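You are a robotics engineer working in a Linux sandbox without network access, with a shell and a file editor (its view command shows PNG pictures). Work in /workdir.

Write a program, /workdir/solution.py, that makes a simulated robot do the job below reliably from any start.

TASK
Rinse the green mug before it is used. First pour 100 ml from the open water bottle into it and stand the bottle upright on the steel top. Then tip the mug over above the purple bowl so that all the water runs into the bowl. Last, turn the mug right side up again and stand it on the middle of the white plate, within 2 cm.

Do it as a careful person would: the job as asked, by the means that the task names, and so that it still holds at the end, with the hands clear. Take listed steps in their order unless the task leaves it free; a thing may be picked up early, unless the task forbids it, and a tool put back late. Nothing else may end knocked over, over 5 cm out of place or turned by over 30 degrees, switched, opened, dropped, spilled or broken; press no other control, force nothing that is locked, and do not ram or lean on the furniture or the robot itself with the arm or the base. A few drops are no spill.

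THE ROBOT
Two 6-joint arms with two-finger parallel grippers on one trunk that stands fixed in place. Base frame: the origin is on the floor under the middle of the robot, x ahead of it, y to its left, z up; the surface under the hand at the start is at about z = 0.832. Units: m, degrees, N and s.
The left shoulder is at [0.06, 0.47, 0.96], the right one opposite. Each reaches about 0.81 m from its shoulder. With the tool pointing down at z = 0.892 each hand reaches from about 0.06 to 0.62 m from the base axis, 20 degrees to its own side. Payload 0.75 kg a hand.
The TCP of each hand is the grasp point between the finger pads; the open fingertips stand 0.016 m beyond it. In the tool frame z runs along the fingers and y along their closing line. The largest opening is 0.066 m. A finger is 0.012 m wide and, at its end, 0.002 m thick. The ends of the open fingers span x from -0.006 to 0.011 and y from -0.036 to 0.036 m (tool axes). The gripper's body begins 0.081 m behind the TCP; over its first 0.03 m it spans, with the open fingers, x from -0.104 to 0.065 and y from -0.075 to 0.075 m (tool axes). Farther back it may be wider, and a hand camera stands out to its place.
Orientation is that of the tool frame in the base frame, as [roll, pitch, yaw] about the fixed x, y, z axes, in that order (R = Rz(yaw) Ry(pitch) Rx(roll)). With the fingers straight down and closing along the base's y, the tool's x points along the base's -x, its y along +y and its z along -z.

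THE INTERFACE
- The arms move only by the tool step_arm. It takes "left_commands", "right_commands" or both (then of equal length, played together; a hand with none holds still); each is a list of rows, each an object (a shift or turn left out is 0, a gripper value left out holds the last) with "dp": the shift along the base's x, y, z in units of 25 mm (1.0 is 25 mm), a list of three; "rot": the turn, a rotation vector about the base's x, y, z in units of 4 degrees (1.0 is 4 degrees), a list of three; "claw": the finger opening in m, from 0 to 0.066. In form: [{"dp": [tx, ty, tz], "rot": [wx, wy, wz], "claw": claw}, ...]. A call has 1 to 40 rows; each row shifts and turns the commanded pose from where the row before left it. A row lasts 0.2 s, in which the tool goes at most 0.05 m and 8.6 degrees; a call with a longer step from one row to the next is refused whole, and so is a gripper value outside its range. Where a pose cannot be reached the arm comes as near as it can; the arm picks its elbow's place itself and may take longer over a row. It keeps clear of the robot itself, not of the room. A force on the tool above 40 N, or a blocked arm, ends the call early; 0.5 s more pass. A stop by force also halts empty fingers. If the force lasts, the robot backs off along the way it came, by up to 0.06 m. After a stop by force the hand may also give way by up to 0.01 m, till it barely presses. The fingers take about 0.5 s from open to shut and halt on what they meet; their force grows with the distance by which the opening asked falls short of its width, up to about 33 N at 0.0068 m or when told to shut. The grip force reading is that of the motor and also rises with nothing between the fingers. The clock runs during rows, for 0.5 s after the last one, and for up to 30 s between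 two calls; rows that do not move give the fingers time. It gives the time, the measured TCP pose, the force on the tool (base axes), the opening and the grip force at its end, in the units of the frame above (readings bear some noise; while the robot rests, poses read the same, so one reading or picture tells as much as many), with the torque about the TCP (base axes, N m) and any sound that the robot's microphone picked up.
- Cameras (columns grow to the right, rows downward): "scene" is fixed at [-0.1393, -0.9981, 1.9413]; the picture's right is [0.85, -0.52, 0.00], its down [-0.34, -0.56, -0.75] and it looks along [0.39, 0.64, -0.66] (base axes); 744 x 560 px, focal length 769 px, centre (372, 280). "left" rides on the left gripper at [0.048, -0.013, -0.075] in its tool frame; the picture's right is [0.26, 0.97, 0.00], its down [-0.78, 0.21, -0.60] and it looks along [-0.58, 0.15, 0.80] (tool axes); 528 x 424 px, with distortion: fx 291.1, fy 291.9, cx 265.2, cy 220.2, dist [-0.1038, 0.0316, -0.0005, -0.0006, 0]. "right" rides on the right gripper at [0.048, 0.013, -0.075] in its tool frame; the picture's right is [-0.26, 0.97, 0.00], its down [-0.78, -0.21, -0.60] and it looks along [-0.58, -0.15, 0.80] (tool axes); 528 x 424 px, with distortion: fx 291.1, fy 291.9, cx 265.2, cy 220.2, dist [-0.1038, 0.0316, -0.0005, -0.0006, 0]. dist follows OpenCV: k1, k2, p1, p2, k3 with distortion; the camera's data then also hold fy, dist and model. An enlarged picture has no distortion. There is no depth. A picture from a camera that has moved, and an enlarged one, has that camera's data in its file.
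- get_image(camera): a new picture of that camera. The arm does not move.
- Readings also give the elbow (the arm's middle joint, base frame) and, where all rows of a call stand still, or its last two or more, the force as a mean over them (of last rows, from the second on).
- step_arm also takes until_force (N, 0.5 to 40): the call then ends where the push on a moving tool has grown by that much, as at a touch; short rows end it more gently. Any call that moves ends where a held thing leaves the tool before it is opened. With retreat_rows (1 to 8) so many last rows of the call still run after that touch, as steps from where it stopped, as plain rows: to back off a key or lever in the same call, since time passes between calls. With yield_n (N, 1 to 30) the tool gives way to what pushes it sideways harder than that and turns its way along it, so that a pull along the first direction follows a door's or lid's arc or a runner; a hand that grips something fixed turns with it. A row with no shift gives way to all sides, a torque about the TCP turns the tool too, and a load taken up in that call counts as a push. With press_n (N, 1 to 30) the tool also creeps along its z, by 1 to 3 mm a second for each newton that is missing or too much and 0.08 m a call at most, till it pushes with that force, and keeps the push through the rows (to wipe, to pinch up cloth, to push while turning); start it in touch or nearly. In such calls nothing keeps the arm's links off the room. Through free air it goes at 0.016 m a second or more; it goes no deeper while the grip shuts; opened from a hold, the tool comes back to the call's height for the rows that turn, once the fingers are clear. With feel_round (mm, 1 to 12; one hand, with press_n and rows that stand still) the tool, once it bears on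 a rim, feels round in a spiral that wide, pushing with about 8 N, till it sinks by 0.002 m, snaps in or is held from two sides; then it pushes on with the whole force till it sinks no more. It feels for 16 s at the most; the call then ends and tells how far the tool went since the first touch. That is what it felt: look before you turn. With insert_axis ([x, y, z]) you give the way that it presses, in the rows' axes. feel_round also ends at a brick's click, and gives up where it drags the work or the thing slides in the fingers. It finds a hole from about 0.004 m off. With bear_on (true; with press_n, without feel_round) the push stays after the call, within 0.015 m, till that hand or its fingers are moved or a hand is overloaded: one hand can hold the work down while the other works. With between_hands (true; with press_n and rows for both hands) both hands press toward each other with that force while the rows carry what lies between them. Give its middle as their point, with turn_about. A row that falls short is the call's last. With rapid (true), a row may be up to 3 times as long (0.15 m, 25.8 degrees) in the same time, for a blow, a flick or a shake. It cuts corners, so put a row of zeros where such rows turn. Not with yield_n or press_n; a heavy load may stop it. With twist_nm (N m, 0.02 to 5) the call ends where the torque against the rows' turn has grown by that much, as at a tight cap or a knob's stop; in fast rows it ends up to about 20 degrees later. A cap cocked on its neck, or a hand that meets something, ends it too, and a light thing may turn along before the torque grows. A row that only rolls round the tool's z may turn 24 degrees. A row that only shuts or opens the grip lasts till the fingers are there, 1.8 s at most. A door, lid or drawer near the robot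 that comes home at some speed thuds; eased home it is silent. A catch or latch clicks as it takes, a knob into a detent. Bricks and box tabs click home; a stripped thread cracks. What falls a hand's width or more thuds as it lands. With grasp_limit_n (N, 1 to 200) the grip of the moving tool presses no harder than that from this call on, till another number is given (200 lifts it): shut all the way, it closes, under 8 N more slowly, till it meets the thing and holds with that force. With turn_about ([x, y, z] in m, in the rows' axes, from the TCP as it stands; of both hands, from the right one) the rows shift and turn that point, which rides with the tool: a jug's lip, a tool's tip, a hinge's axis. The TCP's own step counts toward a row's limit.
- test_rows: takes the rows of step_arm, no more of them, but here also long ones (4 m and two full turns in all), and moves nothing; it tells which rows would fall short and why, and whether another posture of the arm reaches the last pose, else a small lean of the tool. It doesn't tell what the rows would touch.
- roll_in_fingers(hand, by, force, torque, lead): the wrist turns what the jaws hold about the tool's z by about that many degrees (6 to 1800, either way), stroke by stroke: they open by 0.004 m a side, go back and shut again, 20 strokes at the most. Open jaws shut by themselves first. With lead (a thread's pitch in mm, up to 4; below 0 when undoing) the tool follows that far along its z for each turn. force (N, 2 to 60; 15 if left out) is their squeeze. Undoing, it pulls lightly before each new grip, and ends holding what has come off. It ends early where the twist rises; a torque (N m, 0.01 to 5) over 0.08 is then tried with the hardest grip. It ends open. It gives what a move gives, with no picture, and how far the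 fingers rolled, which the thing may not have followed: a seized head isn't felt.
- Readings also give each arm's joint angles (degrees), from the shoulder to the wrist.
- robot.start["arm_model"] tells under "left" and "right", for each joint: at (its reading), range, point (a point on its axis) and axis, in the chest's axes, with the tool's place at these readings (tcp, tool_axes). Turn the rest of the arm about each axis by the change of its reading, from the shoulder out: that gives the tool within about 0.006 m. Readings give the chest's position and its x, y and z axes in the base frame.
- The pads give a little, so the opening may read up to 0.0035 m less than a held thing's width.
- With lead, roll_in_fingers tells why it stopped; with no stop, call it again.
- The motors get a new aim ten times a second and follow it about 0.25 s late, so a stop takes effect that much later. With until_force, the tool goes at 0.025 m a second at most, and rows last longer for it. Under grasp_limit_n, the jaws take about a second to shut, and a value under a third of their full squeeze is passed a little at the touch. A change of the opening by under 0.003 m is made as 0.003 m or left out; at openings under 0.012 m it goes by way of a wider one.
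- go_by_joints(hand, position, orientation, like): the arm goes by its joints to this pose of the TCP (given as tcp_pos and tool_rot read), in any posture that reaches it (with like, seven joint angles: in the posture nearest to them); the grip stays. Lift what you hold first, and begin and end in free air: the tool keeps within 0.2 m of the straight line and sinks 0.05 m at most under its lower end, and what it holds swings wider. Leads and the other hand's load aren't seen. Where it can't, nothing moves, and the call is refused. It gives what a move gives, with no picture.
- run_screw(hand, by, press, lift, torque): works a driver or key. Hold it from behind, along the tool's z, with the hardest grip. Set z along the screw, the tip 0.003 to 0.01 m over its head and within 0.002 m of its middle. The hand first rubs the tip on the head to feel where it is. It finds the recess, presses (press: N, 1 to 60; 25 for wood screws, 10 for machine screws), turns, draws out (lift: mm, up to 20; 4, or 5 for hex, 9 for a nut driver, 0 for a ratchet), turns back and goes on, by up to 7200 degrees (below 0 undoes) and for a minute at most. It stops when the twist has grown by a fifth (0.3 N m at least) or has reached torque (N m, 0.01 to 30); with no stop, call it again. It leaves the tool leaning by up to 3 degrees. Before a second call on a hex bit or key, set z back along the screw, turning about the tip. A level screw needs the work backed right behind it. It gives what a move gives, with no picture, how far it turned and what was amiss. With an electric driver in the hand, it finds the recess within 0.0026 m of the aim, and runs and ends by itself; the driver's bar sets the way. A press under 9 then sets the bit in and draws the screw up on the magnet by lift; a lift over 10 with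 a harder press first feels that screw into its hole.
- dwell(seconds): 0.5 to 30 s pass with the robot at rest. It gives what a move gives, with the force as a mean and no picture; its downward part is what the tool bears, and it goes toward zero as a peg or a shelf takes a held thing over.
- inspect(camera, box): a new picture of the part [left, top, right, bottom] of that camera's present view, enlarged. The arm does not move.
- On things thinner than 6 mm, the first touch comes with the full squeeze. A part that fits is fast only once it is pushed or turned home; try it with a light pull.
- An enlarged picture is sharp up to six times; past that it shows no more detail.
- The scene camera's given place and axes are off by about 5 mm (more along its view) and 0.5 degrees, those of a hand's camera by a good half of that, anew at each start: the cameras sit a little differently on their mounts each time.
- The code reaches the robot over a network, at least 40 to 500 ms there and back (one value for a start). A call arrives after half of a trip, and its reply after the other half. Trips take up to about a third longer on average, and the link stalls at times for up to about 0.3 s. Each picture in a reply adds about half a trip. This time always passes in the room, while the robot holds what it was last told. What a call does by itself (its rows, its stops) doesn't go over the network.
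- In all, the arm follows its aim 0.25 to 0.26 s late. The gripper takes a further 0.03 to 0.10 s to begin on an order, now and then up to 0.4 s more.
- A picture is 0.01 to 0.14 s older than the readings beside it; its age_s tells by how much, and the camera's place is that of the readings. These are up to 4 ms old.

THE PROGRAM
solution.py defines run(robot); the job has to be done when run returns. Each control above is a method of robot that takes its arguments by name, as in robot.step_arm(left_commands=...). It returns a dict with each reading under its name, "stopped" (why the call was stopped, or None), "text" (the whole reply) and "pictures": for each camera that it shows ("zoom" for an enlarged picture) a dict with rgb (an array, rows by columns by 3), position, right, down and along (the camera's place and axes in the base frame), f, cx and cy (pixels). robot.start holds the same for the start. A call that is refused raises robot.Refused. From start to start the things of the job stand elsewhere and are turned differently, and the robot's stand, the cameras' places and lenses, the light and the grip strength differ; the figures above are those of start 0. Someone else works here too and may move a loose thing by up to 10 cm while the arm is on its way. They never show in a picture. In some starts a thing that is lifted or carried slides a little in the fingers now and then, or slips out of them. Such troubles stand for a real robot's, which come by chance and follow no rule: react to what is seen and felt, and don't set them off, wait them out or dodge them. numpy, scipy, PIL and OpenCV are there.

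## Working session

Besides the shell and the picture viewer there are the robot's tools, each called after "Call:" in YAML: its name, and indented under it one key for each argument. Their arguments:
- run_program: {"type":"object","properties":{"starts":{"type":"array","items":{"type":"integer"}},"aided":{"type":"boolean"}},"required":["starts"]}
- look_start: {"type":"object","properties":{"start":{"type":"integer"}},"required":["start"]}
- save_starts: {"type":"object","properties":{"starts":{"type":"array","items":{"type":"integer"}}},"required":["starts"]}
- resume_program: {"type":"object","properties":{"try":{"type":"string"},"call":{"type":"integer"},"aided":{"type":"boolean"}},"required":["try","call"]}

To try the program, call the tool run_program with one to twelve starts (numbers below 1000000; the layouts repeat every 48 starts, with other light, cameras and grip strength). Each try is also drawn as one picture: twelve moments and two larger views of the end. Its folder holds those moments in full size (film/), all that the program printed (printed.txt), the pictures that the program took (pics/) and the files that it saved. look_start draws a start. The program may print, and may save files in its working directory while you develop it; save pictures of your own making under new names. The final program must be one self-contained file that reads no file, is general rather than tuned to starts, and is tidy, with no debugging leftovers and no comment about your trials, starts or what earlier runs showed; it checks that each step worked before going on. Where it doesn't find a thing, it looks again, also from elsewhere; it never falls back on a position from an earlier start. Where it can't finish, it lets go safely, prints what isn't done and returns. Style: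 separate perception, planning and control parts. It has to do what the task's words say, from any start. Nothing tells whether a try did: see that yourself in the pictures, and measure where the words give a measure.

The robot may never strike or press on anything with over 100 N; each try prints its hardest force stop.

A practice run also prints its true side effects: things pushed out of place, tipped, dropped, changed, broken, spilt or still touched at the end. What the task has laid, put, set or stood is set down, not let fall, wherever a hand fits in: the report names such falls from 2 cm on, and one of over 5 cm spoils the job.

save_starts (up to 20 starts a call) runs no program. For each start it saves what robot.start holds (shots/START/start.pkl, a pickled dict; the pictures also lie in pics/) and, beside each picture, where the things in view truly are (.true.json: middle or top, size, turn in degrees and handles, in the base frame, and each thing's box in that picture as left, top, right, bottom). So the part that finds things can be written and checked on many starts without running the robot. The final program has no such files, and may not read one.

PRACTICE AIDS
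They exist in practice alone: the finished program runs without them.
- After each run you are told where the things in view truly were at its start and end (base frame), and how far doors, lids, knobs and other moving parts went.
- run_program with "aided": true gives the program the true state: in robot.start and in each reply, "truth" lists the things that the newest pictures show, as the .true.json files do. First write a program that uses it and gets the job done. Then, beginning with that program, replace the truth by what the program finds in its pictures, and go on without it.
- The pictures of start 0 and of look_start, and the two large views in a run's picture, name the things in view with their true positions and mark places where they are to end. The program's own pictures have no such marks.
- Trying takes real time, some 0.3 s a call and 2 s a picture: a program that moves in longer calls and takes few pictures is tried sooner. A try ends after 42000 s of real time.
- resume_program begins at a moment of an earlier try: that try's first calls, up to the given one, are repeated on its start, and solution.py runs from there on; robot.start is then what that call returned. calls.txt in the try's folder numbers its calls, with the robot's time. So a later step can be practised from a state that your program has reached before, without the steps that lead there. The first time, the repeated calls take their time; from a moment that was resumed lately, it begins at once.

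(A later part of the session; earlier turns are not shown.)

Call:
run_program:
  starts: [984,992,961,1001]
  aided: true

```text
start 984: the program ran to its end; ended at 219 s after 139 calls; force stops 13, the hardest at 40 N; side effects: mug tipped; mug is still touched; picture: runs/075_start984/film.png
truly, at the start (base frame, m): sparkling water bottle middle [0.305, -0.291, 0.938], turned 146.0 degrees; mug middle [0.305, 0.234, 0.879], turned -90.0 degrees; steel draining top top [0.54, -0.01, 0.832], turned -90.0 degrees; purple mixing bowl middle [0.752, 0.19, 0.879], turned -6.0 degrees; dinner plate middle [0.398, -0.057, 0.844], turned 100.0 degrees; lid middle [0.48, -0.25, 0.838], turned -90.0 degrees
truly, at the end (base frame, m): sparkling water bottle middle [0.305, -0.291, 0.938], turned 146.0 degrees; mug middle [0.789, 0.174, 1.081], turned 52.0 degrees; steel draining top top [0.54, -0.01, 0.832], turned -90.0 degrees; purple mixing bowl middle [0.752, 0.19, 0.879], turned -6.0 degrees; dinner plate middle [0.398, -0.057, 0.844], turned 100.0 degrees; blue peeler middle [0.877, -0.148, 0.995], turned -90.0 degrees
@@ took -136 96 0.0053 [-18.  -3.   6.] lean 1
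@@ brim 0.059 [ 0.   0.1  1.1 -0.2 -0.8 -0. ] ('err rad/tan/z', [-11.0, -14.0, 4.0], 49, 'lever', 0.609)
@@ tipped [-0.1  1.2 -0.5  0.2  0.6  0.1] ('err rad/tan/z', [-12.0, -19.0, 7.0], 148, 'lever', 0.602)
@@ T 81.5
@@ 0.565 1.50:[-5.5 -1.5][6.4 3.5] 1.50:[-4.1 -1.9][6.7 3.6] 0.60:[-3.7 -1.7][6.6 3.7] 0.30:[-4.2 -1.8][7.1 4. ] 0.005
@@ 0.578 1.50:[-3.8 -2.2][7.1 3.9] 1.50:[-4. -2.3][7. 3.9] 0.60:[-3.9 -1.7][7.3 3.9] 0.30:[-3.4 -2.9][7.1 3.9] 0.005
@@ stop left stopped in row 3 (left hand):  [-24.6   9.6  -3.9] [ 23.  50.  56.  -0. -74. -90.] 0.56 128.4
@@ 0.59 1.50:[-0.4 -2.1][-0.3 1.1]row 4 1.50:[-1.3 -2.2][13.6 4.4] wait -1.2 [14.1 4. ] 0.60:[-3.1 -3.2][7.4 4. ] 0.30:[-3.4 -3.3][7.3 3.3] 0.005
@@ anchored left [-0.  -6.8  2.3  0.1 -1.   0.1] (np.float64(0.07127071668877194), np.float64(5.409479761892107))
@@ stop left stopped in row 2 (left hand):  [-10.6   2.9  -2.7] [ 23.  52.  47.   0. -66. -90.] 0.576 149.0
@@ 0.599 1.50:[-0.1 -4.5][14.4 4.8] wait -0.1 [15.1 5.2] 1.50:[-1. -2.5][-0.3 1.2]row 3 0.60:[-3.3 -4.2][7.8 3.6] 0.30:[-4. -2.2][7. 3.8] 0.15:[-2.6 -5.7][6.9 3.8] 0.005
@@ 0.615 1.50:[-0. -3.][-0. -1.2]row 4 0.60:[ 0. -3.1][ 0. -0.5]row 8 0.30:[-0. -1.3][-0.7 0.4]row 7 0.15:[-0.1 -2.8][-0.6 -0.5]row 22 0.005
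@@ stop left stopped in row 5 (left hand):  [-23.5  10.1  -1.2] [ 23.  52.  51.   0. -40. -90.] 0.57 196.7
@@ 0.631 1.50:[-0.1 -4.3][-0.5 -1.4]row 4 0.60:[ 0. -1.8][-0. 0.2]row 8 0.30:[ 0. -1.7][-0.6 -0.1]row 13 0.15:[-0. -4.9][ 0.8 -0.5]row 28 0.005

start 992: the program ran to its end; ended at 204 s after 135 calls; force stops 13, the hardest at 40 N; side effects: mug tipped; mug is still touched; picture: runs/075_start992/film.png
truly, at the start (base frame, m): sparkling water bottle middle [0.344, -0.11, 0.938], turned -90.0 degrees; mug middle [0.353, 0.395, 0.879], turned -90.0 degrees; steel draining top top [0.54, 0.09, 0.832], turned -90.0 degrees; purple mixing bowl middle [0.776, 0.33, 0.879], turned 110.0 degrees; dinner plate middle [0.447, 0.07, 0.844], turned -90.0 degrees; tap spout middle [0.733, -0.569, 1.132], turned to 0.0 degrees (shut 0.0, open -50.0)
truly, at the end (base frame, m): sparkling water bottle middle [0.344, -0.11, 0.938], turned -90.0 degrees; mug middle [0.83, 0.319, 1.097], turned 77.0 degrees; steel draining top top [0.54, 0.09, 0.832], turned -90.0 degrees; purple mixing bowl middle [0.776, 0.33, 0.879], turned 110.0 degrees; dinner plate middle [0.447, 0.07, 0.844], turned -90.0 degrees; blue peeler middle [0.877, -0.048, 0.995], turned -90.0 degrees
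truly, parts that move: tap spout turns from 0 (shut) to -50 (open) degrees: 0 at the start, 0 to 0 on the way, 0 at the end
@@ took -106 96 0.0052 [-1. -3.  4.] lean 0
@@ brim 0.065 [-0.   0.3  0.5  0.5  0.  -0.2] ('err rad/tan/z', [7.0, -16.0, 1.0], 48, 'lever', 0.606)
@@ tipped [-0.   1.  -0.3 -0.3  0.   0.2] ('err rad/tan/z', [11.0, -27.0, 4.0], 147, 'lever', 0.595)
@@ T 68.9
@@ 0.565 1.50:[-4.4 -1.9][7.2 3.6] 1.50:[-4.1 -1.9][7.1 3.8] 0.60:[-3.6 -2.1][7.2 3.7] 0.30:[-4.2 -1.9][7.1 3.4] 0.005
@@ anchored left [-0.1 -6.9 -1.1 -0.2  0.1 -0. ] (np.float64(0.08952150056791548), np.float64(7.8834656749700205))
@@ stop left stopped in row 2 (left hand):  [-19.6   4.8  -3.5] [ 12.  51.  63.   1. -80. -90.] 0.545 92.9
@@ stop left stopped in row 2 (left hand):  [-22.3   5.7  -3.4] [ 12.  50.  59.   1. -72. -90.] 0.555 98.8
@@ 0.578 1.50:[-1.2 -1.7][14.6 4.2] wait -1.3 [14.8 4.4] 1.50:[-0.8 -4.3][14.5 4.2] wait -0.8 [14.6 4.4] 0.60:[-3.2 -3.1][7.1 3.6] 0.30:[-3.5 -3.3][7.4 3.9] 0.005
@@ 0.59 1.50:[-0.6 -3.6][14.5 3.6] wait -0.6 [14.9 2.6] 1.50:[-0.3 -3.3][-0.1 -1. ]row 4 0.60:[-3.5 -2.7][7.4 3.7] 0.30:[-4. -2.5][7.1 3.6] 0.005
@@ 0.599 1.50:[-0.1 -3.3][-0.5 -0.4]row 4 1.50:[-0. -3.6][-0.2 0.5]row 4 0.60:[-3.2 -3.8][6.8 3.6] 0.30:[-3. -4.][7.6 3.9] 0.15:[-3.1 -4.6][6.9 3.5] 0.005
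@@ 0.615 1.50:[ 0. -3.1][-0.1 -1.1]row 4 0.60:[-0.1 -3.4][ 0.5 -1. ]row 8 0.30:[-0.2 -3.4][ 0. -1.3]row 15 0.15:[-0.2 -2.8][0.7 0. ]row 24 0.0049
@@ 0.631 1.50:[-0.1 -2.3][ 0.4 -1. ]row 4 0.60:[-0.1 -4.3][0.5 0.2]row 8 0.30:[-0.1 -3.5][ 0. -1.2]row 16 0.15:[-0.3 -5. ][0.2 1. ]row 30 0.005

start 961: the program ran to its end; ended at 240 s after 134 calls; force stops 6, the hardest at 40 N; side effects: mug tipped; mug is still touched; picture: runs/075_start961/film.png
truly, at the start (base frame, m): sparkling water bottle middle [0.273, -0.28, 0.938], turned 68.0 degrees; mug middle [0.307, 0.229, 0.879], turned -90.0 degrees; purple mixing bowl middle [0.665, 0.037, 0.879], turned -15.0 degrees; dinner plate middle [0.325, -0.066, 0.844], turned 179.0 degrees; lid middle [0.48, -0.25, 0.838], turned -90.0 degrees
truly, at the end (base frame, m): sparkling water bottle middle [0.273, -0.28, 0.938], turned 68.0 degrees; mug middle [0.698, 0.01, 1.087], turned 44.0 degrees; purple mixing bowl middle [0.665, 0.037, 0.879], turned -15.0 degrees; dinner plate middle [0.325, -0.066, 0.844], turned 179.0 degrees; blue peeler middle [0.877, -0.148, 0.995], turned -90.0 degrees
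@@ took -136 96 0.0055 [ -3. -16.   8.] lean 3
@@ brim 0.054 [-0.2 -0.2  1.5  0.2 -0.2 -0.4] ('err rad/tan/z', [-14.0, -7.0, 8.0], 47, 'lever', 0.607)
@@ tipped [ 0.4  1.1 -0.2  0.2 -0.  -0.3] ('err rad/tan/z', [-13.0, -21.0, 6.0], 147, 'lever', 0.601)
@@ T 90.4
@@ 0.565 1.50:[-5.9 -1.1][6. 3.3] 1.50:[-4.5 -1.8][6.3 3.5] 0.60:[-4.1 -1.4][6.5 3.4] 0.30:[-3.8 -2.8][7. 3.8] 0.0051
@@ 0.578 1.50:[-4. -2.4][6.4 3.5] 1.50:[-4.2 -1.9][7. 3.9] 0.60:[-3.5 -2.2][7.5 4.1] 0.30:[-4.4 -2. ][7.2 3.8] 0.0051
@@ 0.59 1.50:[-4.2 -1.8][6.6 3.6] 1.50:[-3.8 -2.6][6.4 3.5] 0.60:[-3.8 -2.4][7.1 2.9] 0.30:[-4.5 -1.5][7.1 3.3] 0.0051
@@ 0.599 1.50:[-0.4 -1.6][-0.1 -1.1]row 4 1.50:[-3.9 -3.2][6.7 3.6] 0.60:[-3.5 -2.8][7.4 3.9] 0.30:[-3.6 -3.4][7. 3.7] 0.15:[-2.3 -6.4][6.8 3.7] 0.0051
@@ anchored left [-0.2 -6.1  0.3 -0.  -0.   0.1] (np.float64(0.078455046843553), np.float64(5.918104507498228))
@@ stop left stopped in row 2 (left hand):  [-19.8  14.1  -5. ] [ 36.  51.  50.   0. -50. -90.] 0.573 181.2
@@ anchored left [-0.1 -3.9  3.1 -0.2 -1.2  0. ] (np.float64(0.030860808817897014), np.float64(1.9921388615883047))
@@ 0.615 1.50:[-0.3 -4.1][14.9 4.6] wait -0.3 [14.5 4.4] 0.60:[-3.4 -3.3][7.1 3.8] 0.30:[-2.7 -5.3][7.2 3.8] 0.15:[-2.8 -6.2][7.1 3.8] 0.0051
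@@ anchored left [-0.1  5.6 -7.2  0.2  4.4 -0.2] (np.float64(0.0342193014506101), np.float64(2.8717484718522592))
@@ anchored left [ 0.2 -5.8  2.7 -0.5 -1.8  0.3] (np.float64(0.06213297371330202), np.float64(4.867962716378454))
@@ stop left stopped in row 2 (left hand):  [-23.1  18.5  -7.1] [ 36.  51.  45.  -1. -27. -90.] 0.58 214.7
@@ anchored left [ 0.1 -5.9  1.4  0.  -0.7  0.1] (np.float64(0.0702138562951335), np.float64(5.193896012405635))
@@ stop left stopped in row 2 (left hand):  [-20.6  14.2  -6.3] [ 36.  52.  47.   0. -28. -90.] 0.576 225.1
@@ 0.631 1.50:[-0.5 -5.4][12.1 4.6] wait -0.5 [12. 4.6] 0.60:[-0.4 -4.1][14.2 4.8] wait -0.4 [13.9 4.6] 0.30:[-0. -5.][0.4 1.3]row 15 0.15:[-0.2 -4.6][-0.1 0.4]row 28 0.0051

start 1001: the program ran to its end; ended at 189 s after 125 calls; force stops 6, the hardest at 40 N; side effects: mug tipped; mug is still touched; picture: runs/075_start1001/film.png
truly, at the start (base frame, m): sparkling water bottle middle [0.393, -0.282, 0.938], turned -42.0 degrees; mug middle [0.305, 0.287, 0.879], turned -90.0 degrees; steel draining top top [0.54, 0.09, 0.832], turned -90.0 degrees; purple mixing bowl middle [0.763, 0.246, 0.879], turned -58.0 degrees; dinner plate middle [0.403, 0.045, 0.844], turned -104.0 degrees; tap spout middle [0.733, -0.569, 1.132], turned to 0.0 degrees (shut 0.0, open -50.0)
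truly, at the end (base frame, m): sparkling water bottle middle [0.393, -0.282, 0.938], turned -42.0 degrees; mug middle [0.811, 0.265, 1.102], turned 64.0 degrees; steel draining top top [0.54, 0.09, 0.832], turned -90.0 degrees; purple mixing bowl middle [0.763, 0.246, 0.879], turned -58.0 degrees; dinner plate middle [0.403, 0.045, 0.844], turned -104.0 degrees; blue peeler middle [0.877, -0.048, 0.995], turned -90.0 degrees
truly, parts that move: tap spout turns from 0 (shut) to -50 (open) degrees: 0 at the start, 0 to 0 on the way, 0 at the end
@@ took -122 96 0.0045 [-9. -8.  5.] lean 3
@@ brim 0.06 [-0.1  0.8 -0.1 -0.4  1.  -0.1] ('err rad/tan/z', [-5.0, 4.0, 5.0], 47, 'lever', 0.613)
@@ tipped [ 0.2 -0.4  0.2  0.5 -0.5 -0. ] ('err rad/tan/z', [-11.0, 15.0, 8.0], 149, 'lever', 0.598)
@@ T 71.7
@@ 0.565 1.50:[-3.9 -2.4][6.4 3.2] 1.50:[-4.4 -1.7][6.3 3.1] 0.60:[-3.9 -2. ][6.8 3.4] 0.30:[-4.2 -2.1][7. 3.5] 0.0042
@@ 0.578 1.50:[-4.9 -1.3][6.5 3.3] 1.50:[-4.1 -2.3][6.8 3.5] 0.60:[-3.8 -2.3][6.8 3.4] 0.30:[-4.2 -2.2][7.4 3.7] 0.0042
@@ 0.59 1.50:[-4.3 -2. ][6.8 3.3] 1.50:[-4.1 -2.2][6.4 2.8] 0.60:[-4. -2.2][7.4 3.6] 0.30:[-4.1 -2.2][7.1 3.3] 0.0042
@@ 0.599 1.50:[-4.4 -1.6][6.8 3.4] 1.50:[-4.5 -1.7][6.3 2.8] 0.60:[-4.1 -1.9][6.6 3.3] 0.30:[-4.3 -2.3][7. 2.6] 0.15:[-4.1 -3.5][6.8 2.9] 0.0042
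@@ 0.615 1.50:[-0. -1.7][-1.1 -0.5]row 4 0.60:[-0.5 -3.3][-0.6 -1. ]row 8 0.30:[-3.7 -3.2][6.4 3.3] 0.15:[-3.7 -4.3][7.2 3.5] 0.0042
@@ 0.631 1.50:[ 0.1 -2.2][-0. -1.]row 4 0.60:[ 0.1 -3.5][ 0.6 -0.8]row 8 0.30:[ 0.1 -3. ][-0.3 -1. ]row 13 0.15:[-0.7 -5.2][-0.3 0.1]row 31 0.0042
```

```bash
cd /workdir; paste - - - < /tmp/t22.txt
```

```text
0 top 0.365 0.484 end 0.59	1 top 0.35 0.548 end 0.556	2 plate 0.496 0.5 end 0.487
3 plate 0.494 0.496 end 0.478	4 plate 0.549 0.522 end 0.543	5 plate 0.536 0.511 end 0.523
6 top 0.407 0.405 end 0.585	7 top 0.385 0.497 end 0.574	8 top 0.317 0.493 end 0.558
9 top 0.408 0.384 end 0.579	10 top 0.349 0.523 end 0.557	11 plate 0.486 0.514 end 0.472
12 top 0.584 0.486 end 0.421	13 plate 0.524 0.516 end 0.512	14 top 0.287 0.55 end 0.562
15 plate 0.537 0.5 end 0.523	16 top 0.331 0.517 end 0.532	17 top 0.36 0.47 end 0.559
18 top 0.582 0.509 end 0.488	19 top 0.367 0.512 end 0.559	20 plate 0.506 0.504 end 0.499
21 top 0.365 0.458 end 0.571	22 plate 0.486 0.514 end 0.477	23 plate 0.534 0.537 end 0.52
24 top 0.38 0.55 end 0.565	25 plate 0.539 0.533 end 0.527	26 plate 0.538 0.537 end 0.529
27 plate 0.549 0.534 end 0.546	28 top 0.578 0.433 end 0.434	29 top 0.363 0.503 end 0.559
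30 plate 0.497 0.514 end 0.489	31 plate 0.502 0.316 end 0.49	32 plate 0.527 0.528 end 0.52
33 top 0.381 0.535 end 0.567	34 top 0.322 0.463 end 0.526	35 top 0.349 0.534 end 0.569
36 top 0.35 0.494 end 0.558	37 top 0.378 0.527 end 0.565	38 plate 0.493 0.529 end 0.482
39 top 0.361 0.471 end 0.56	40 top 0.336 0.32 end 0.546	41 plate 0.52 0.539 end 0.509
42 top 0.333 0.313 end 0.537	43 top 0.353 0.53 end 0.56	44 plate 0.536 0.535 end 0.516
45 top 0.297 0.538 end 0.545	46 plate 0.509 0.527 end 0.5	47 top 0.405 0.52 end 0.581
```

```bash
cd /workdir; ls; wc -l src/*.py; cat src/g_plan.py
```

```text
dev
pics
runs
shots
solution.py
src
start0
   120 src/a_head.py
   166 src/c_view.py
   174 src/d_shapes.py
   224 src/e_find.py
   231 src/f_kin.py
   409 src/g_plan.py
   237 src/h_arm.py
   113 src/i_work.py
   380 src/j_hands.py
   146 src/k_pour.py
    80 src/l_job.py
  2280 total


# ======================================================================================
# Planning: the moves of the job
# ======================================================================================

Trial = namedtuple("Trial", "ease postures")
Trial.__doc__ = """How much room a path leaves to joint limits and things (1: ample), and its postures."""
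IMPOSSIBLE = Trial(-1.0, None)

PINCH_DEPTH = 0.056                              # how far the fingers reach down the mug's wall
BOTTLE_GRIP_HEIGHT, BOTTLE_LIFT = 0.102, 0.07
BOTTLE_APPROACH = ((0.15, 0.19), (0.07, 0.212), (0.0, 0.228), (0.0, BOTTLE_GRIP_HEIGHT))   # short of the axis, height
POUR_TILTS = np.arange(0.0, 111.0, 10.0)
TIP_TILTS = np.arange(0.0, 151.0, 10.0)
LEANING, BRIMMING = 3, 6                         # indices: a safe tilt, and that at which 100 ml reach the lip
EASY_SPAN, LONGEST_SPAN = 0.565, 0.592           # from shoulder to wrist
MOST_OFF = 0.102                                 # how far from the bowl's middle the water may start to run
BOWL_BERTH = 0.24                                # how far from the bowl's middle the mug is carried past
PLATE_SIDE = 0.032                               # how far off the plate's middle a mug still stands flat


def try_path(linkage, room, tools, start=None, load=None, lifted=0):
    """Try a path through these tool poses, from `start` or else from the better posture.

    `load` is what the hand holds, as balls in the tool frame. It needs room from the pose
    with the index `lifted` on; up to there it only rises from where it stands.
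    """
    tools, laden = ([poses[0]] + glide(*poses, step=0.035, turn=11.0) for poses in (tools, tools[lifted:]))
    best = IMPOSSIBLE
    for first in linkage.postures(tools[0]) if start is None else [start]:
        path = linkage.track(first, tools) if start is not None or linkage.slack(first) > 0 else None
        if path is None:
            continue
        gap = min(room.clearance(linkage.balls(q)) for q in path)
        ease = min(gap / 0.028, min(map(linkage.slack, path)) / 10.0, min(abs(q[4]) for q in path) / 15.0)
        if load is not None:
            ease = min(ease, min(room.clearance(placed(load, tool), with_top=False) for tool in laden) / 0.028,
                       (linkage.longest_lever - max(map(linkage.lever, path))) / 0.05)
        best = max(best, Trial(ease, path), key=lambda trial: trial.ease)
    return best


def first_good(options, what, ample=0.95, least=0.3):
    """The plan of the first of these (ease, plan) pairs with ample room, else the roomiest that will do."""
    best = (least, None)
    for option in options:
        best = max(best, option, key=lambda pair: pair[0])
        if best[0] >= ample:
            break
    print("    plan", what, round(best[0], 2))  #DBG
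    if best[1] is None:
        raise Trouble(f"found no way to {what}")
    return best[1]


def within_swing(linkage, room, start, options):
    """Those of these options to whose first posture the arm has a free way."""
    return ((ease, plan) for ease, plan in options if plan and free_route(linkage, room, start, plan[0]))


def bearing(linkage, place):
    return azimuth_of(place - linkage.shoulder)


def lifted_clear(room, tool, balls, gap):
    """The tool pose raised until these balls, given in its frame, clear everything by `gap`."""
    for _ in range(40):
        if room.clearance(placed(balls, tool)) >= gap:
            break
        tool = tool.shifted(0.005 * UP)
    return tool


def vacant_shift(room, place, radius):
    """The least level shift that takes a round thing at this place clear of the others."""
    shifts = lattice([-0.1, -0.1, 0.0], [0.1, 0.1, 0.0], 0.01)
    return min((shift for shift in shifts if room.vacancy(place + shift) > radius + 0.012
                and shift[0] > min(-0.001, room.front_x + radius - place[0])), key=np.linalg.norm, default=np.zeros(3))


def flat_place(room, place):
    """The nearest place at which the mug stands flat: in the plate's well or on the bare top."""
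    plate = room.things[Plate]
    if level_distance(place, plate.p) < 0.11:
        return plate.p + circle(0.8 * PLATE_SIDE, Plate.well_height, azimuth_of(place - plate.p))
    return standing(place + vacant_shift(room.without(Mug), place, Mug.radius + 0.02), z=plate.p[2]).p


def load_of(shape, in_hand):
    return placed(BODIES[shape], in_hand)


def gaze_options(linkage, room, target, elevation, distance, turns, above_fingers=0.0):
    for turn in turns:
        tool = gazing(linkage, target, bearing(linkage, target) + turn, elevation, distance, above_fingers)
        trial = try_path(linkage, room, [tool])
        yield min(trial.ease, (0.592 - linkage.span(tool)) / 0.02), trial.postures and trial.postures[0]


def lookout_options(linkage, room, target):
    """Postures, higher than any of the things, from which a hand's camera surveys the top."""
    for elevation, distance in ((72.0, 0.46), (60.0, 0.50)):
        yield from gaze_options(linkage, room, target, elevation, distance, (0.0, 25.0, -25.0), above_fingers=6.0)


def overhead_options(linkage, room):
    """Postures from which a hand's camera looks down on the mug, as steeply as the arm reaches."""
    mouth = room.things[Mug](0.09 * UP)
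    for elevation in (76.0, 64.0, 52.0):
        yield from gaze_options(linkage, room, mouth, elevation, 0.27, (35.0, 60.0, 20.0, -35.0, 0.0), 9.0)


def wall_grasps(linkage, mug):
    """Tool poses, in the mug's frame, that pinch its wall from above, clear of the handle.
    Those on the shoulder's side come first."""
    for offset in (0.0, 35.0, -35.0, 70.0, -70.0, 115.0, -115.0, 180.0):
        angle = wrap(bearing(linkage, mug.p) + 180.0 + offset - mug.yaw)
        for camera_side in (90.0, -90.0) if abs(angle) >= 55.0 else ():
            R = pointing(angle + camera_side, 90.0, camera_above=True)
            yield Pose(R, circle(0.0365, Mug.height - PINCH_DEPTH, angle) - R @ FINGERTIP)


def reaching(linkage, tool, pivot, spans=(0.572, 0.586)):
    """The tool pose, leant about `pivot` towards the shoulder as far as the arm's length demands.
    The arm is stretched from the first span to the second only as the lean grows large."""
    for lean in np.arange(0.0, 55.0, 0.5):
        if linkage.span(tool) <= np.interp(lean, [8.0, 20.0], spans):
            break
        tool = tool.turned(0.5 * heading(bearing(linkage, pivot) - 90.0), pivot)
    return tool


def drawn_in(linkage, tool):
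    """The tool pose, leant so that the arm is bent enough to swing freely."""
    return reaching(linkage, tool, tool(FINGERTIP), spans=(EASY_SPAN, EASY_SPAN))


def holding(linkage, mug, grasp):
    """Tool pose that holds the mug at this pose; far out, the mug has to lean on the edge of its foot."""
    return reaching(linkage, mug @ grasp, mug.p - Mug.foot_radius * heading(bearing(linkage, mug.p)))


def way_off_mug(linkage, mug, in_hand):
    """Tool poses that draw the open fingers out of the mug and go on to where all of it shows."""
    tool = mug @ in_hand.inverse()
    above, aside = tool @ Pose(p=[0.0, 0.0, -PINCH_DEPTH - 0.022]), tool @ Pose(p=[0.045, 0.0, -PINCH_DEPTH - 0.075])
    return [reaching(linkage, above, above(FINGERTIP)), drawn_in(linkage, aside)]


def mug_approach(linkage, mug, grasp):
    tool = mug @ grasp
    return [*way_off_mug(linkage, mug, grasp.inverse())[::-1], reaching(linkage, tool, tool(-0.013 * UP))]


def mug_leaving(linkage, mug, grasp):
    return [holding(linkage, mug, grasp), *way_off_mug(linkage, mug, grasp.inverse())]


def lean_ease(tool):
    return (tool.tilt - 135.0) / 36.0


def low_way(linkage, room, mug, goal, grasp):
    """Upright poses of the held mug, a short step apart, that lead round the bowl to above `goal`.

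    Its foot stays so low that a mug that slips comes to stand before it leaves the fingers.
    The hand turns the way round which its wrist allows.
    """
    bowl, plate = room.things[Bowl].p, room.things[Plate].p
    yaws = np.linspace(*(limit + (pose.yaw - limit) % 360.0 for pose in (mug, goal)
                         for limit in [bearing(linkage, pose.p) - grasp.yaw]))
    away = (np.linspace(mug.p, goal.p) - bowl) * [1, 1, 0]
    apart, gone = np.linalg.norm(away, axis=1), np.linspace(0.0, level_distance(mug.p, goal.p))
    berth = np.minimum(np.minimum(apart[0] + 2 * gone, apart[-1] + 2 * gone[::-1]), BOWL_BERTH)
    way = np.column_stack([(bowl + unit(away) * np.maximum(apart, berth)[:, None])[:, :2], yaws])
    steps = np.cumsum(np.linalg.norm(np.diff(way, axis=0, prepend=way[:1]) / [0.045, 0.045, 45.0], axis=1))
    poses = []
    for step in np.linspace(0.0, steps[-1], int(steps[-1]) + 2):
        x, y, yaw = (np.interp(step, steps, column) for column in way.T)
        height = np.interp(level_distance((x, y), plate), [0.03, 0.07, 0.195, 0.235], [0.038, 0.048, 0.048, 0.03])
        poses.append(standing((x, y), yaw, plate[2] + height))
    return poses


def try_carry(linkage, room, before, grasp, goal, after=(), start=None):
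    """Try to go on from the tool poses `before` with the mug, to above `goal` and through `after`."""
    way = [holding(linkage, pose, grasp) for pose in low_way(linkage, room, before[-1] @ grasp.inverse(), goal, grasp)]
    load = load_of(Mug, grasp.inverse())
    return try_path(linkage, room.without(Mug, Plate), [*before, *way, *after], start, load, lifted=len(before) + 1)


def mug_take_options(linkage, room, mug):
    """Ways to take the mug: first posture and grasp."""
    for grasp in wall_grasps(linkage, mug):
        tools = mug_approach(linkage, mug, grasp)
        trial = try_path(linkage, room.without(Mug), tools)
        yield min(trial.ease, lean_ease(tools[-1])), trial.postures and (trial.postures[0], grasp)


def mug_move_options(linkage, room, mug, goal):
    """Ways to take the mug and stand it at `goal`: first posture and grasp."""
    for grasp in wall_grasps(linkage, goal):
        approach, leaving = mug_approach(linkage, mug, grasp), mug_leaving(linkage, goal, grasp)
        trial = try_carry(linkage, room, approach, grasp, goal, leaving)
        ease = min(trial.ease, lean_ease(approach[-1]), lean_ease(leaving[0]))
        yield ease, trial.postures and (trial.postures[0], grasp)


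def tip_postures(linkage, room, base, lip, load, least_rise):
    """Postures that tilt the load in the arm's plane, each as low over the bowl as the rest of the way
    allows. Above the posture `base` it is mainly the shoulder that lowers it, below that the elbow."""
    lip_heights = room.things[Bowl].p[2] + Bowl.height + np.interp(TIP_TILTS, [0.0, 40.0, 60.0], [0.135, 0.11, 0.03])
    path, rise = [], least_rise
    for tilt, lip_height in zip(TIP_TILTS[::-1], lip_heights[::-1]):
        for rise in np.arange(rise, 45.1, 0.5):
            shoulder, elbow = (rise, min(0.25 * rise, 2.0)) if rise > 0.0 else (0.0, 2.0 * rise)
            q = base + [0.0, -shoulder, -elbow, 0.0, shoulder + elbow - tilt, 0.0]
            tool = linkage.tool(q)
            balls = np.concatenate([linkage.balls(q), placed(load, tool)])
            if tool(lip)[2] > lip_height and room.clearance(balls, with_wall=False) > 0.025:
                break
        path.insert(0, q)
    return path


Tipping = namedtuple("Tipping", "beside forth back off")
Tipping.__doc__ = """The mug's pose beside the bowl before and after, a posture for each of the tipping tilts,
the same for the way back with the arm drawn in, and how far from the bowl's middle the water starts to run."""


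def plan_tipping(linkage, room, grasp):
    """Turn the held mug over towards the shoulder, the pinched side going up and the foot clear of the wall."""
    lip = grasp.inverse()(circle(Mug.radius, Mug.height, azimuth_of(grasp.p) + 180.0))
    load, middle = load_of(Mug, grasp.inverse()), room.things[Bowl]((Bowl.height + 0.035) * UP)
    ahead = bearing(linkage, middle)
    upright, brimming = (pointing(ahead, 90.0 - tilt, camera_above=True) @ rot_z(90.0 * np.sign(lip[1]))
                         for tilt in TIP_TILTS[[0, BRIMMING]])
    best, fair = (middle - short * heading(ahead) - brimming @ (lip + linkage.HAND * UP) - linkage.shoulder
                  for short in (0.025, 0.048))

    def postures_at(span, least_rise):
        reach = np.sqrt(span ** 2 - best[2] ** 2) * heading(ahead) + (best[2] - linkage.HAND) * UP
        base = linkage.postures(Pose(upright, linkage.shoulder + reach))[0]
        return tip_postures(linkage, room.without(Mug), base, lip, load, least_rise)

    widest = min(np.clip(EASY_SPAN, np.linalg.norm(fair), np.linalg.norm(best)), LONGEST_SPAN)
    for span in widest - np.arange(0.0, 0.1, 0.004):
        far = postures_at(span, -8.0)
        if max(placed(load, linkage.tool(q))[:, 0].max() for q in far) < Room.WALL_X - 0.028:
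            break
    near = postures_at(min(span, EASY_SPAN), 0.0)
    beside = Pose(upright @ grasp.R.T, room.things[Bowl].p + circle(BOWL_BERTH, 0.03, 180.0 + ahead / 2))
    off = np.linalg.norm(linkage.tool(far[BRIMMING])(lip) - middle)
    return Tipping(beside, near[:LEANING + 1] + far[LEANING + 1:], near, off)


def rinse_options(linkage, room, mug):
    """Ways to take the filled mug so that it can be emptied: first posture and grasp."""
    for ease, take in mug_take_options(linkage, room, mug):
        if ease > 0.05:
            grasp = take[1]
            tipping = plan_tipping(linkage, room, grasp)
            trial = try_carry(linkage, room, mug_approach(linkage, mug, grasp), grasp, tipping.beside)
            reach = (MOST_OFF + 0.01 - tipping.off) / 0.03
            yield min(ease, trial.ease, reach), trial.postures and (trial.postures[0], grasp)


def set_down_options(linkage, room, start, grasp, place):
    """Poses at which the held mug can be stood at this place and left there."""
    for turn in (0.0, 25.0, -25.0, 60.0, -60.0, 120.0, -120.0):
        mug = standing(place, bearing(linkage, place) + 180.0 + turn - azimuth_of(grasp.p), place[2])
        leaving = mug_leaving(linkage, mug, grasp)
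        trial = try_carry(linkage, room, [linkage.tool(start)], grasp, mug, leaving, start)
        yield min(trial.ease, lean_ease(leaving[0])), trial.postures and mug


def bottle_grasp(azimuth, short=0.0, height=BOTTLE_GRIP_HEIGHT):
    return Pose(pointing(azimuth, 0.0, camera_above=False), height * UP - short * heading(azimuth))


def bottle_approach(bottle, azimuth):
    """Tool poses that come up to the bottle's neck and slide down over its shoulder to the grasp."""
    return [standing(bottle.p, z=bottle.p[2]) @ bottle_grasp(azimuth, *stage) for stage in BOTTLE_APPROACH]


def way_off_bottle(bottle, in_hand):
    """Tool poses that draw the open fingers off the bottle and to where its neck shows."""
    tool = bottle @ in_hand.inverse()
    return [tool.shifted(-0.03 * tool.axis + 0.01 * UP), bottle_approach(bottle, bottle.yaw)[0]]


def pour_pose(mug, ahead, tilt, lip_height):
    """Pose of the bottle as it leans to the left of `ahead`, its mouth nearing the mug's middle."""
    towards = heading(ahead + 90.0)
    R = from_rotvec(-tilt * heading(ahead)) @ rot_z(ahead)
    short = 0.012 + 0.13 * max(0.0, 1.0 - tilt / 50.0)
    return Pose(R, mug.p - short * towards + lip_height * UP - R @ [0.0, Bottle.mouth_radius, Bottle.height])


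def lip_heights(linkage, room, ahead):
    """For each of the pouring tilts, how high the bottle's lip has to be for all to stay clear.

    The hand keeps its height while the water runs: an outstretched arm rises only by jerks."""
    grasp, mug = bottle_grasp(0.0), room.things[Mug]
    balls = np.concatenate([linkage.hand_balls, load_of(Bottle, grasp.inverse())])
    heights = []
    for tilt in POUR_TILTS:
        lowest = Mug.height + 0.028 + (Bottle.height - BOTTLE_GRIP_HEIGHT) * max(np.cos(np.radians(tilt)), -0.05)
        tool = pour_pose(mug, ahead, tilt, lowest) @ grasp
        gap = np.interp(tilt, [40.0, 60.0], [0.045, 0.028])
        rise = max(lifted_clear(room.without(Mug), tool, balls, gap).p[2], lifted_clear(room, tool, balls, 0.018).p[2])
        heights.append(lowest + rise - tool.p[2])
    return np.maximum.accumulate(heights[::-1])[::-1]


Pour = namedtuple("Pour", "ahead lip_heights")


def pour_options(linkage, room, before=(), start=None):
    """Ways to go on from the tool poses `before` and pour from the held bottle into the mug."""
    room, mug, grasp = room.without(Bottle), room.things[Mug], bottle_grasp(0.0)
    for turn in (-10.0, -25.0, 5.0, -40.0, 20.0):
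        ahead = bearing(linkage, mug.p) + turn
        pour = Pour(ahead, lip_heights(linkage, room, ahead))
        tools = [pour_pose(mug, ahead, *pair) @ grasp for pair in zip(POUR_TILTS, pour.lip_heights)]
        trial = try_path(linkage, room.without(Mug), [*before, *tools], start, load_of(Bottle, grasp.inverse()))
        yield trial.ease, trial.postures and (trial.postures[0], pour)


def bottle_options(linkage, room):
    """Ways to take the bottle so that it can be poured: first posture and azimuth of the fingers."""
    bottle = room.things[Bottle]
    for turn in (30.0, 45.0, 60.0, 75.0, 90.0, 105.0, 15.0, 0.0, -30.0, -60.0):
        azimuth = bearing(linkage, bottle.p) + turn
        tools = bottle_approach(bottle, azimuth)
        tools.append(tools[-1].shifted(BOTTLE_LIFT * UP))
        if try_path(linkage, room.without(Bottle), tools).ease > 0.3:
            ease, plan = max(pour_options(linkage, room, tools), key=lambda pair: pair[0])
            yield ease, plan and (plan[0], azimuth)


def watch_options(linkage, room):
    """Postures from which a hand's camera sees into the mug while it is filled."""
    rim = room.things[Mug](Mug.height * UP)
    return gaze_options(linkage, room, rim, 60.0, 0.29, (35.0, 25.0, 50.0, -30.0, 65.0, -50.0), above_fingers=-15.0)


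def witness_options(linkage, room, target):
    """Postures from which a free hand's camera sees the other hand bring the mug to `target`."""
    for elevation, distance in ((58.0, 0.42), (48.0, 0.50), (42.0, 0.60)):
        yield from gaze_options(linkage, room, target, elevation, distance, (0.0, 20.0, -20.0), above_fingers=-12.0)


def best_ease(options, enough=0.95):
    best = -1.0
    for ease, _ in options:
        best = max(best, ease)
        if best >= enough:
            break
    return best


def filling_ease(left, right, room, mug):
    """How well the mug can be filled, watched and taken up again at this pose, in the left arm's room."""
    room = room.having(Mug, mug)
    steps = (pour_options(right, Room(room.things)), watch_options(left, room), mug_take_options(left, room, mug))
    if any(best_ease(options, 0.3) < 0.3 for options in steps):
        return -1.0
    return best_ease(bottle_options(right, Room(room.things)))


def free_places(left, right, room):
    """Places on the top between the things, the handiest first, each with the gap round the mug there."""
    mug, others = room.things[Mug], room.without(Mug)
    centres = np.array([pose.p for pose in room.things.values()])
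    low, high = [room.front_x + Mug.radius, centres[:, 1].min()], centres[:, :2].max(axis=0)
    places = lattice([*low, TOP_Z], [*high, TOP_Z], 0.015)
    gaps = np.array([others.vacancy(place) - Mug.radius for place in places])

    def distances(point):
        return np.linalg.norm((places - point)[:, :2], axis=1)

    cost = (0.3 * distances(mug.p) + 3.0 * np.maximum(0.06 - gaps, 0.0)
            + 5.0 * np.maximum(distances(right.shoulder) - 0.66, 0.0)
            + 2.0 * np.maximum(distances(left.shoulder) - 0.61, 0.0)
            + 2.0 * np.maximum(0.24 - distances(room.things[Bottle].p), 0.0))
    cost[gaps < 0.04] = np.inf
    for _ in range(8):
        if np.isinf(cost.min()):
            return
        best = np.argmin(cost)
        cost[distances(places[best]) < 0.04] = np.inf
        yield places[best], gaps[best]


def filling_options(left, right, room):
    """Poses at which the mug can be filled. Where the plate takes up all that both arms
    reach with a load, the side of the plate's well has to serve."""
    plate = room.things[Plate].p
    on_plate = [(plate + circle(PLATE_SIDE, Plate.well_height, bearing(right, plate) + turn), 0.04)
                for turn in (180.0, 120.0)]
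    for place, gap in [*free_places(left, right, room), *on_plate]:
        for turn in (75.0, -75.0):
            goal = standing(place, bearing(left, place) + 180.0 + turn, place[2])
            ease = min(best_ease(mug_move_options(left, room, room.things[Mug], goal)), gap / 0.05)
            if ease > 0.3:
                yield min(ease, filling_ease(left, right, room, goal)), goal
                break
```

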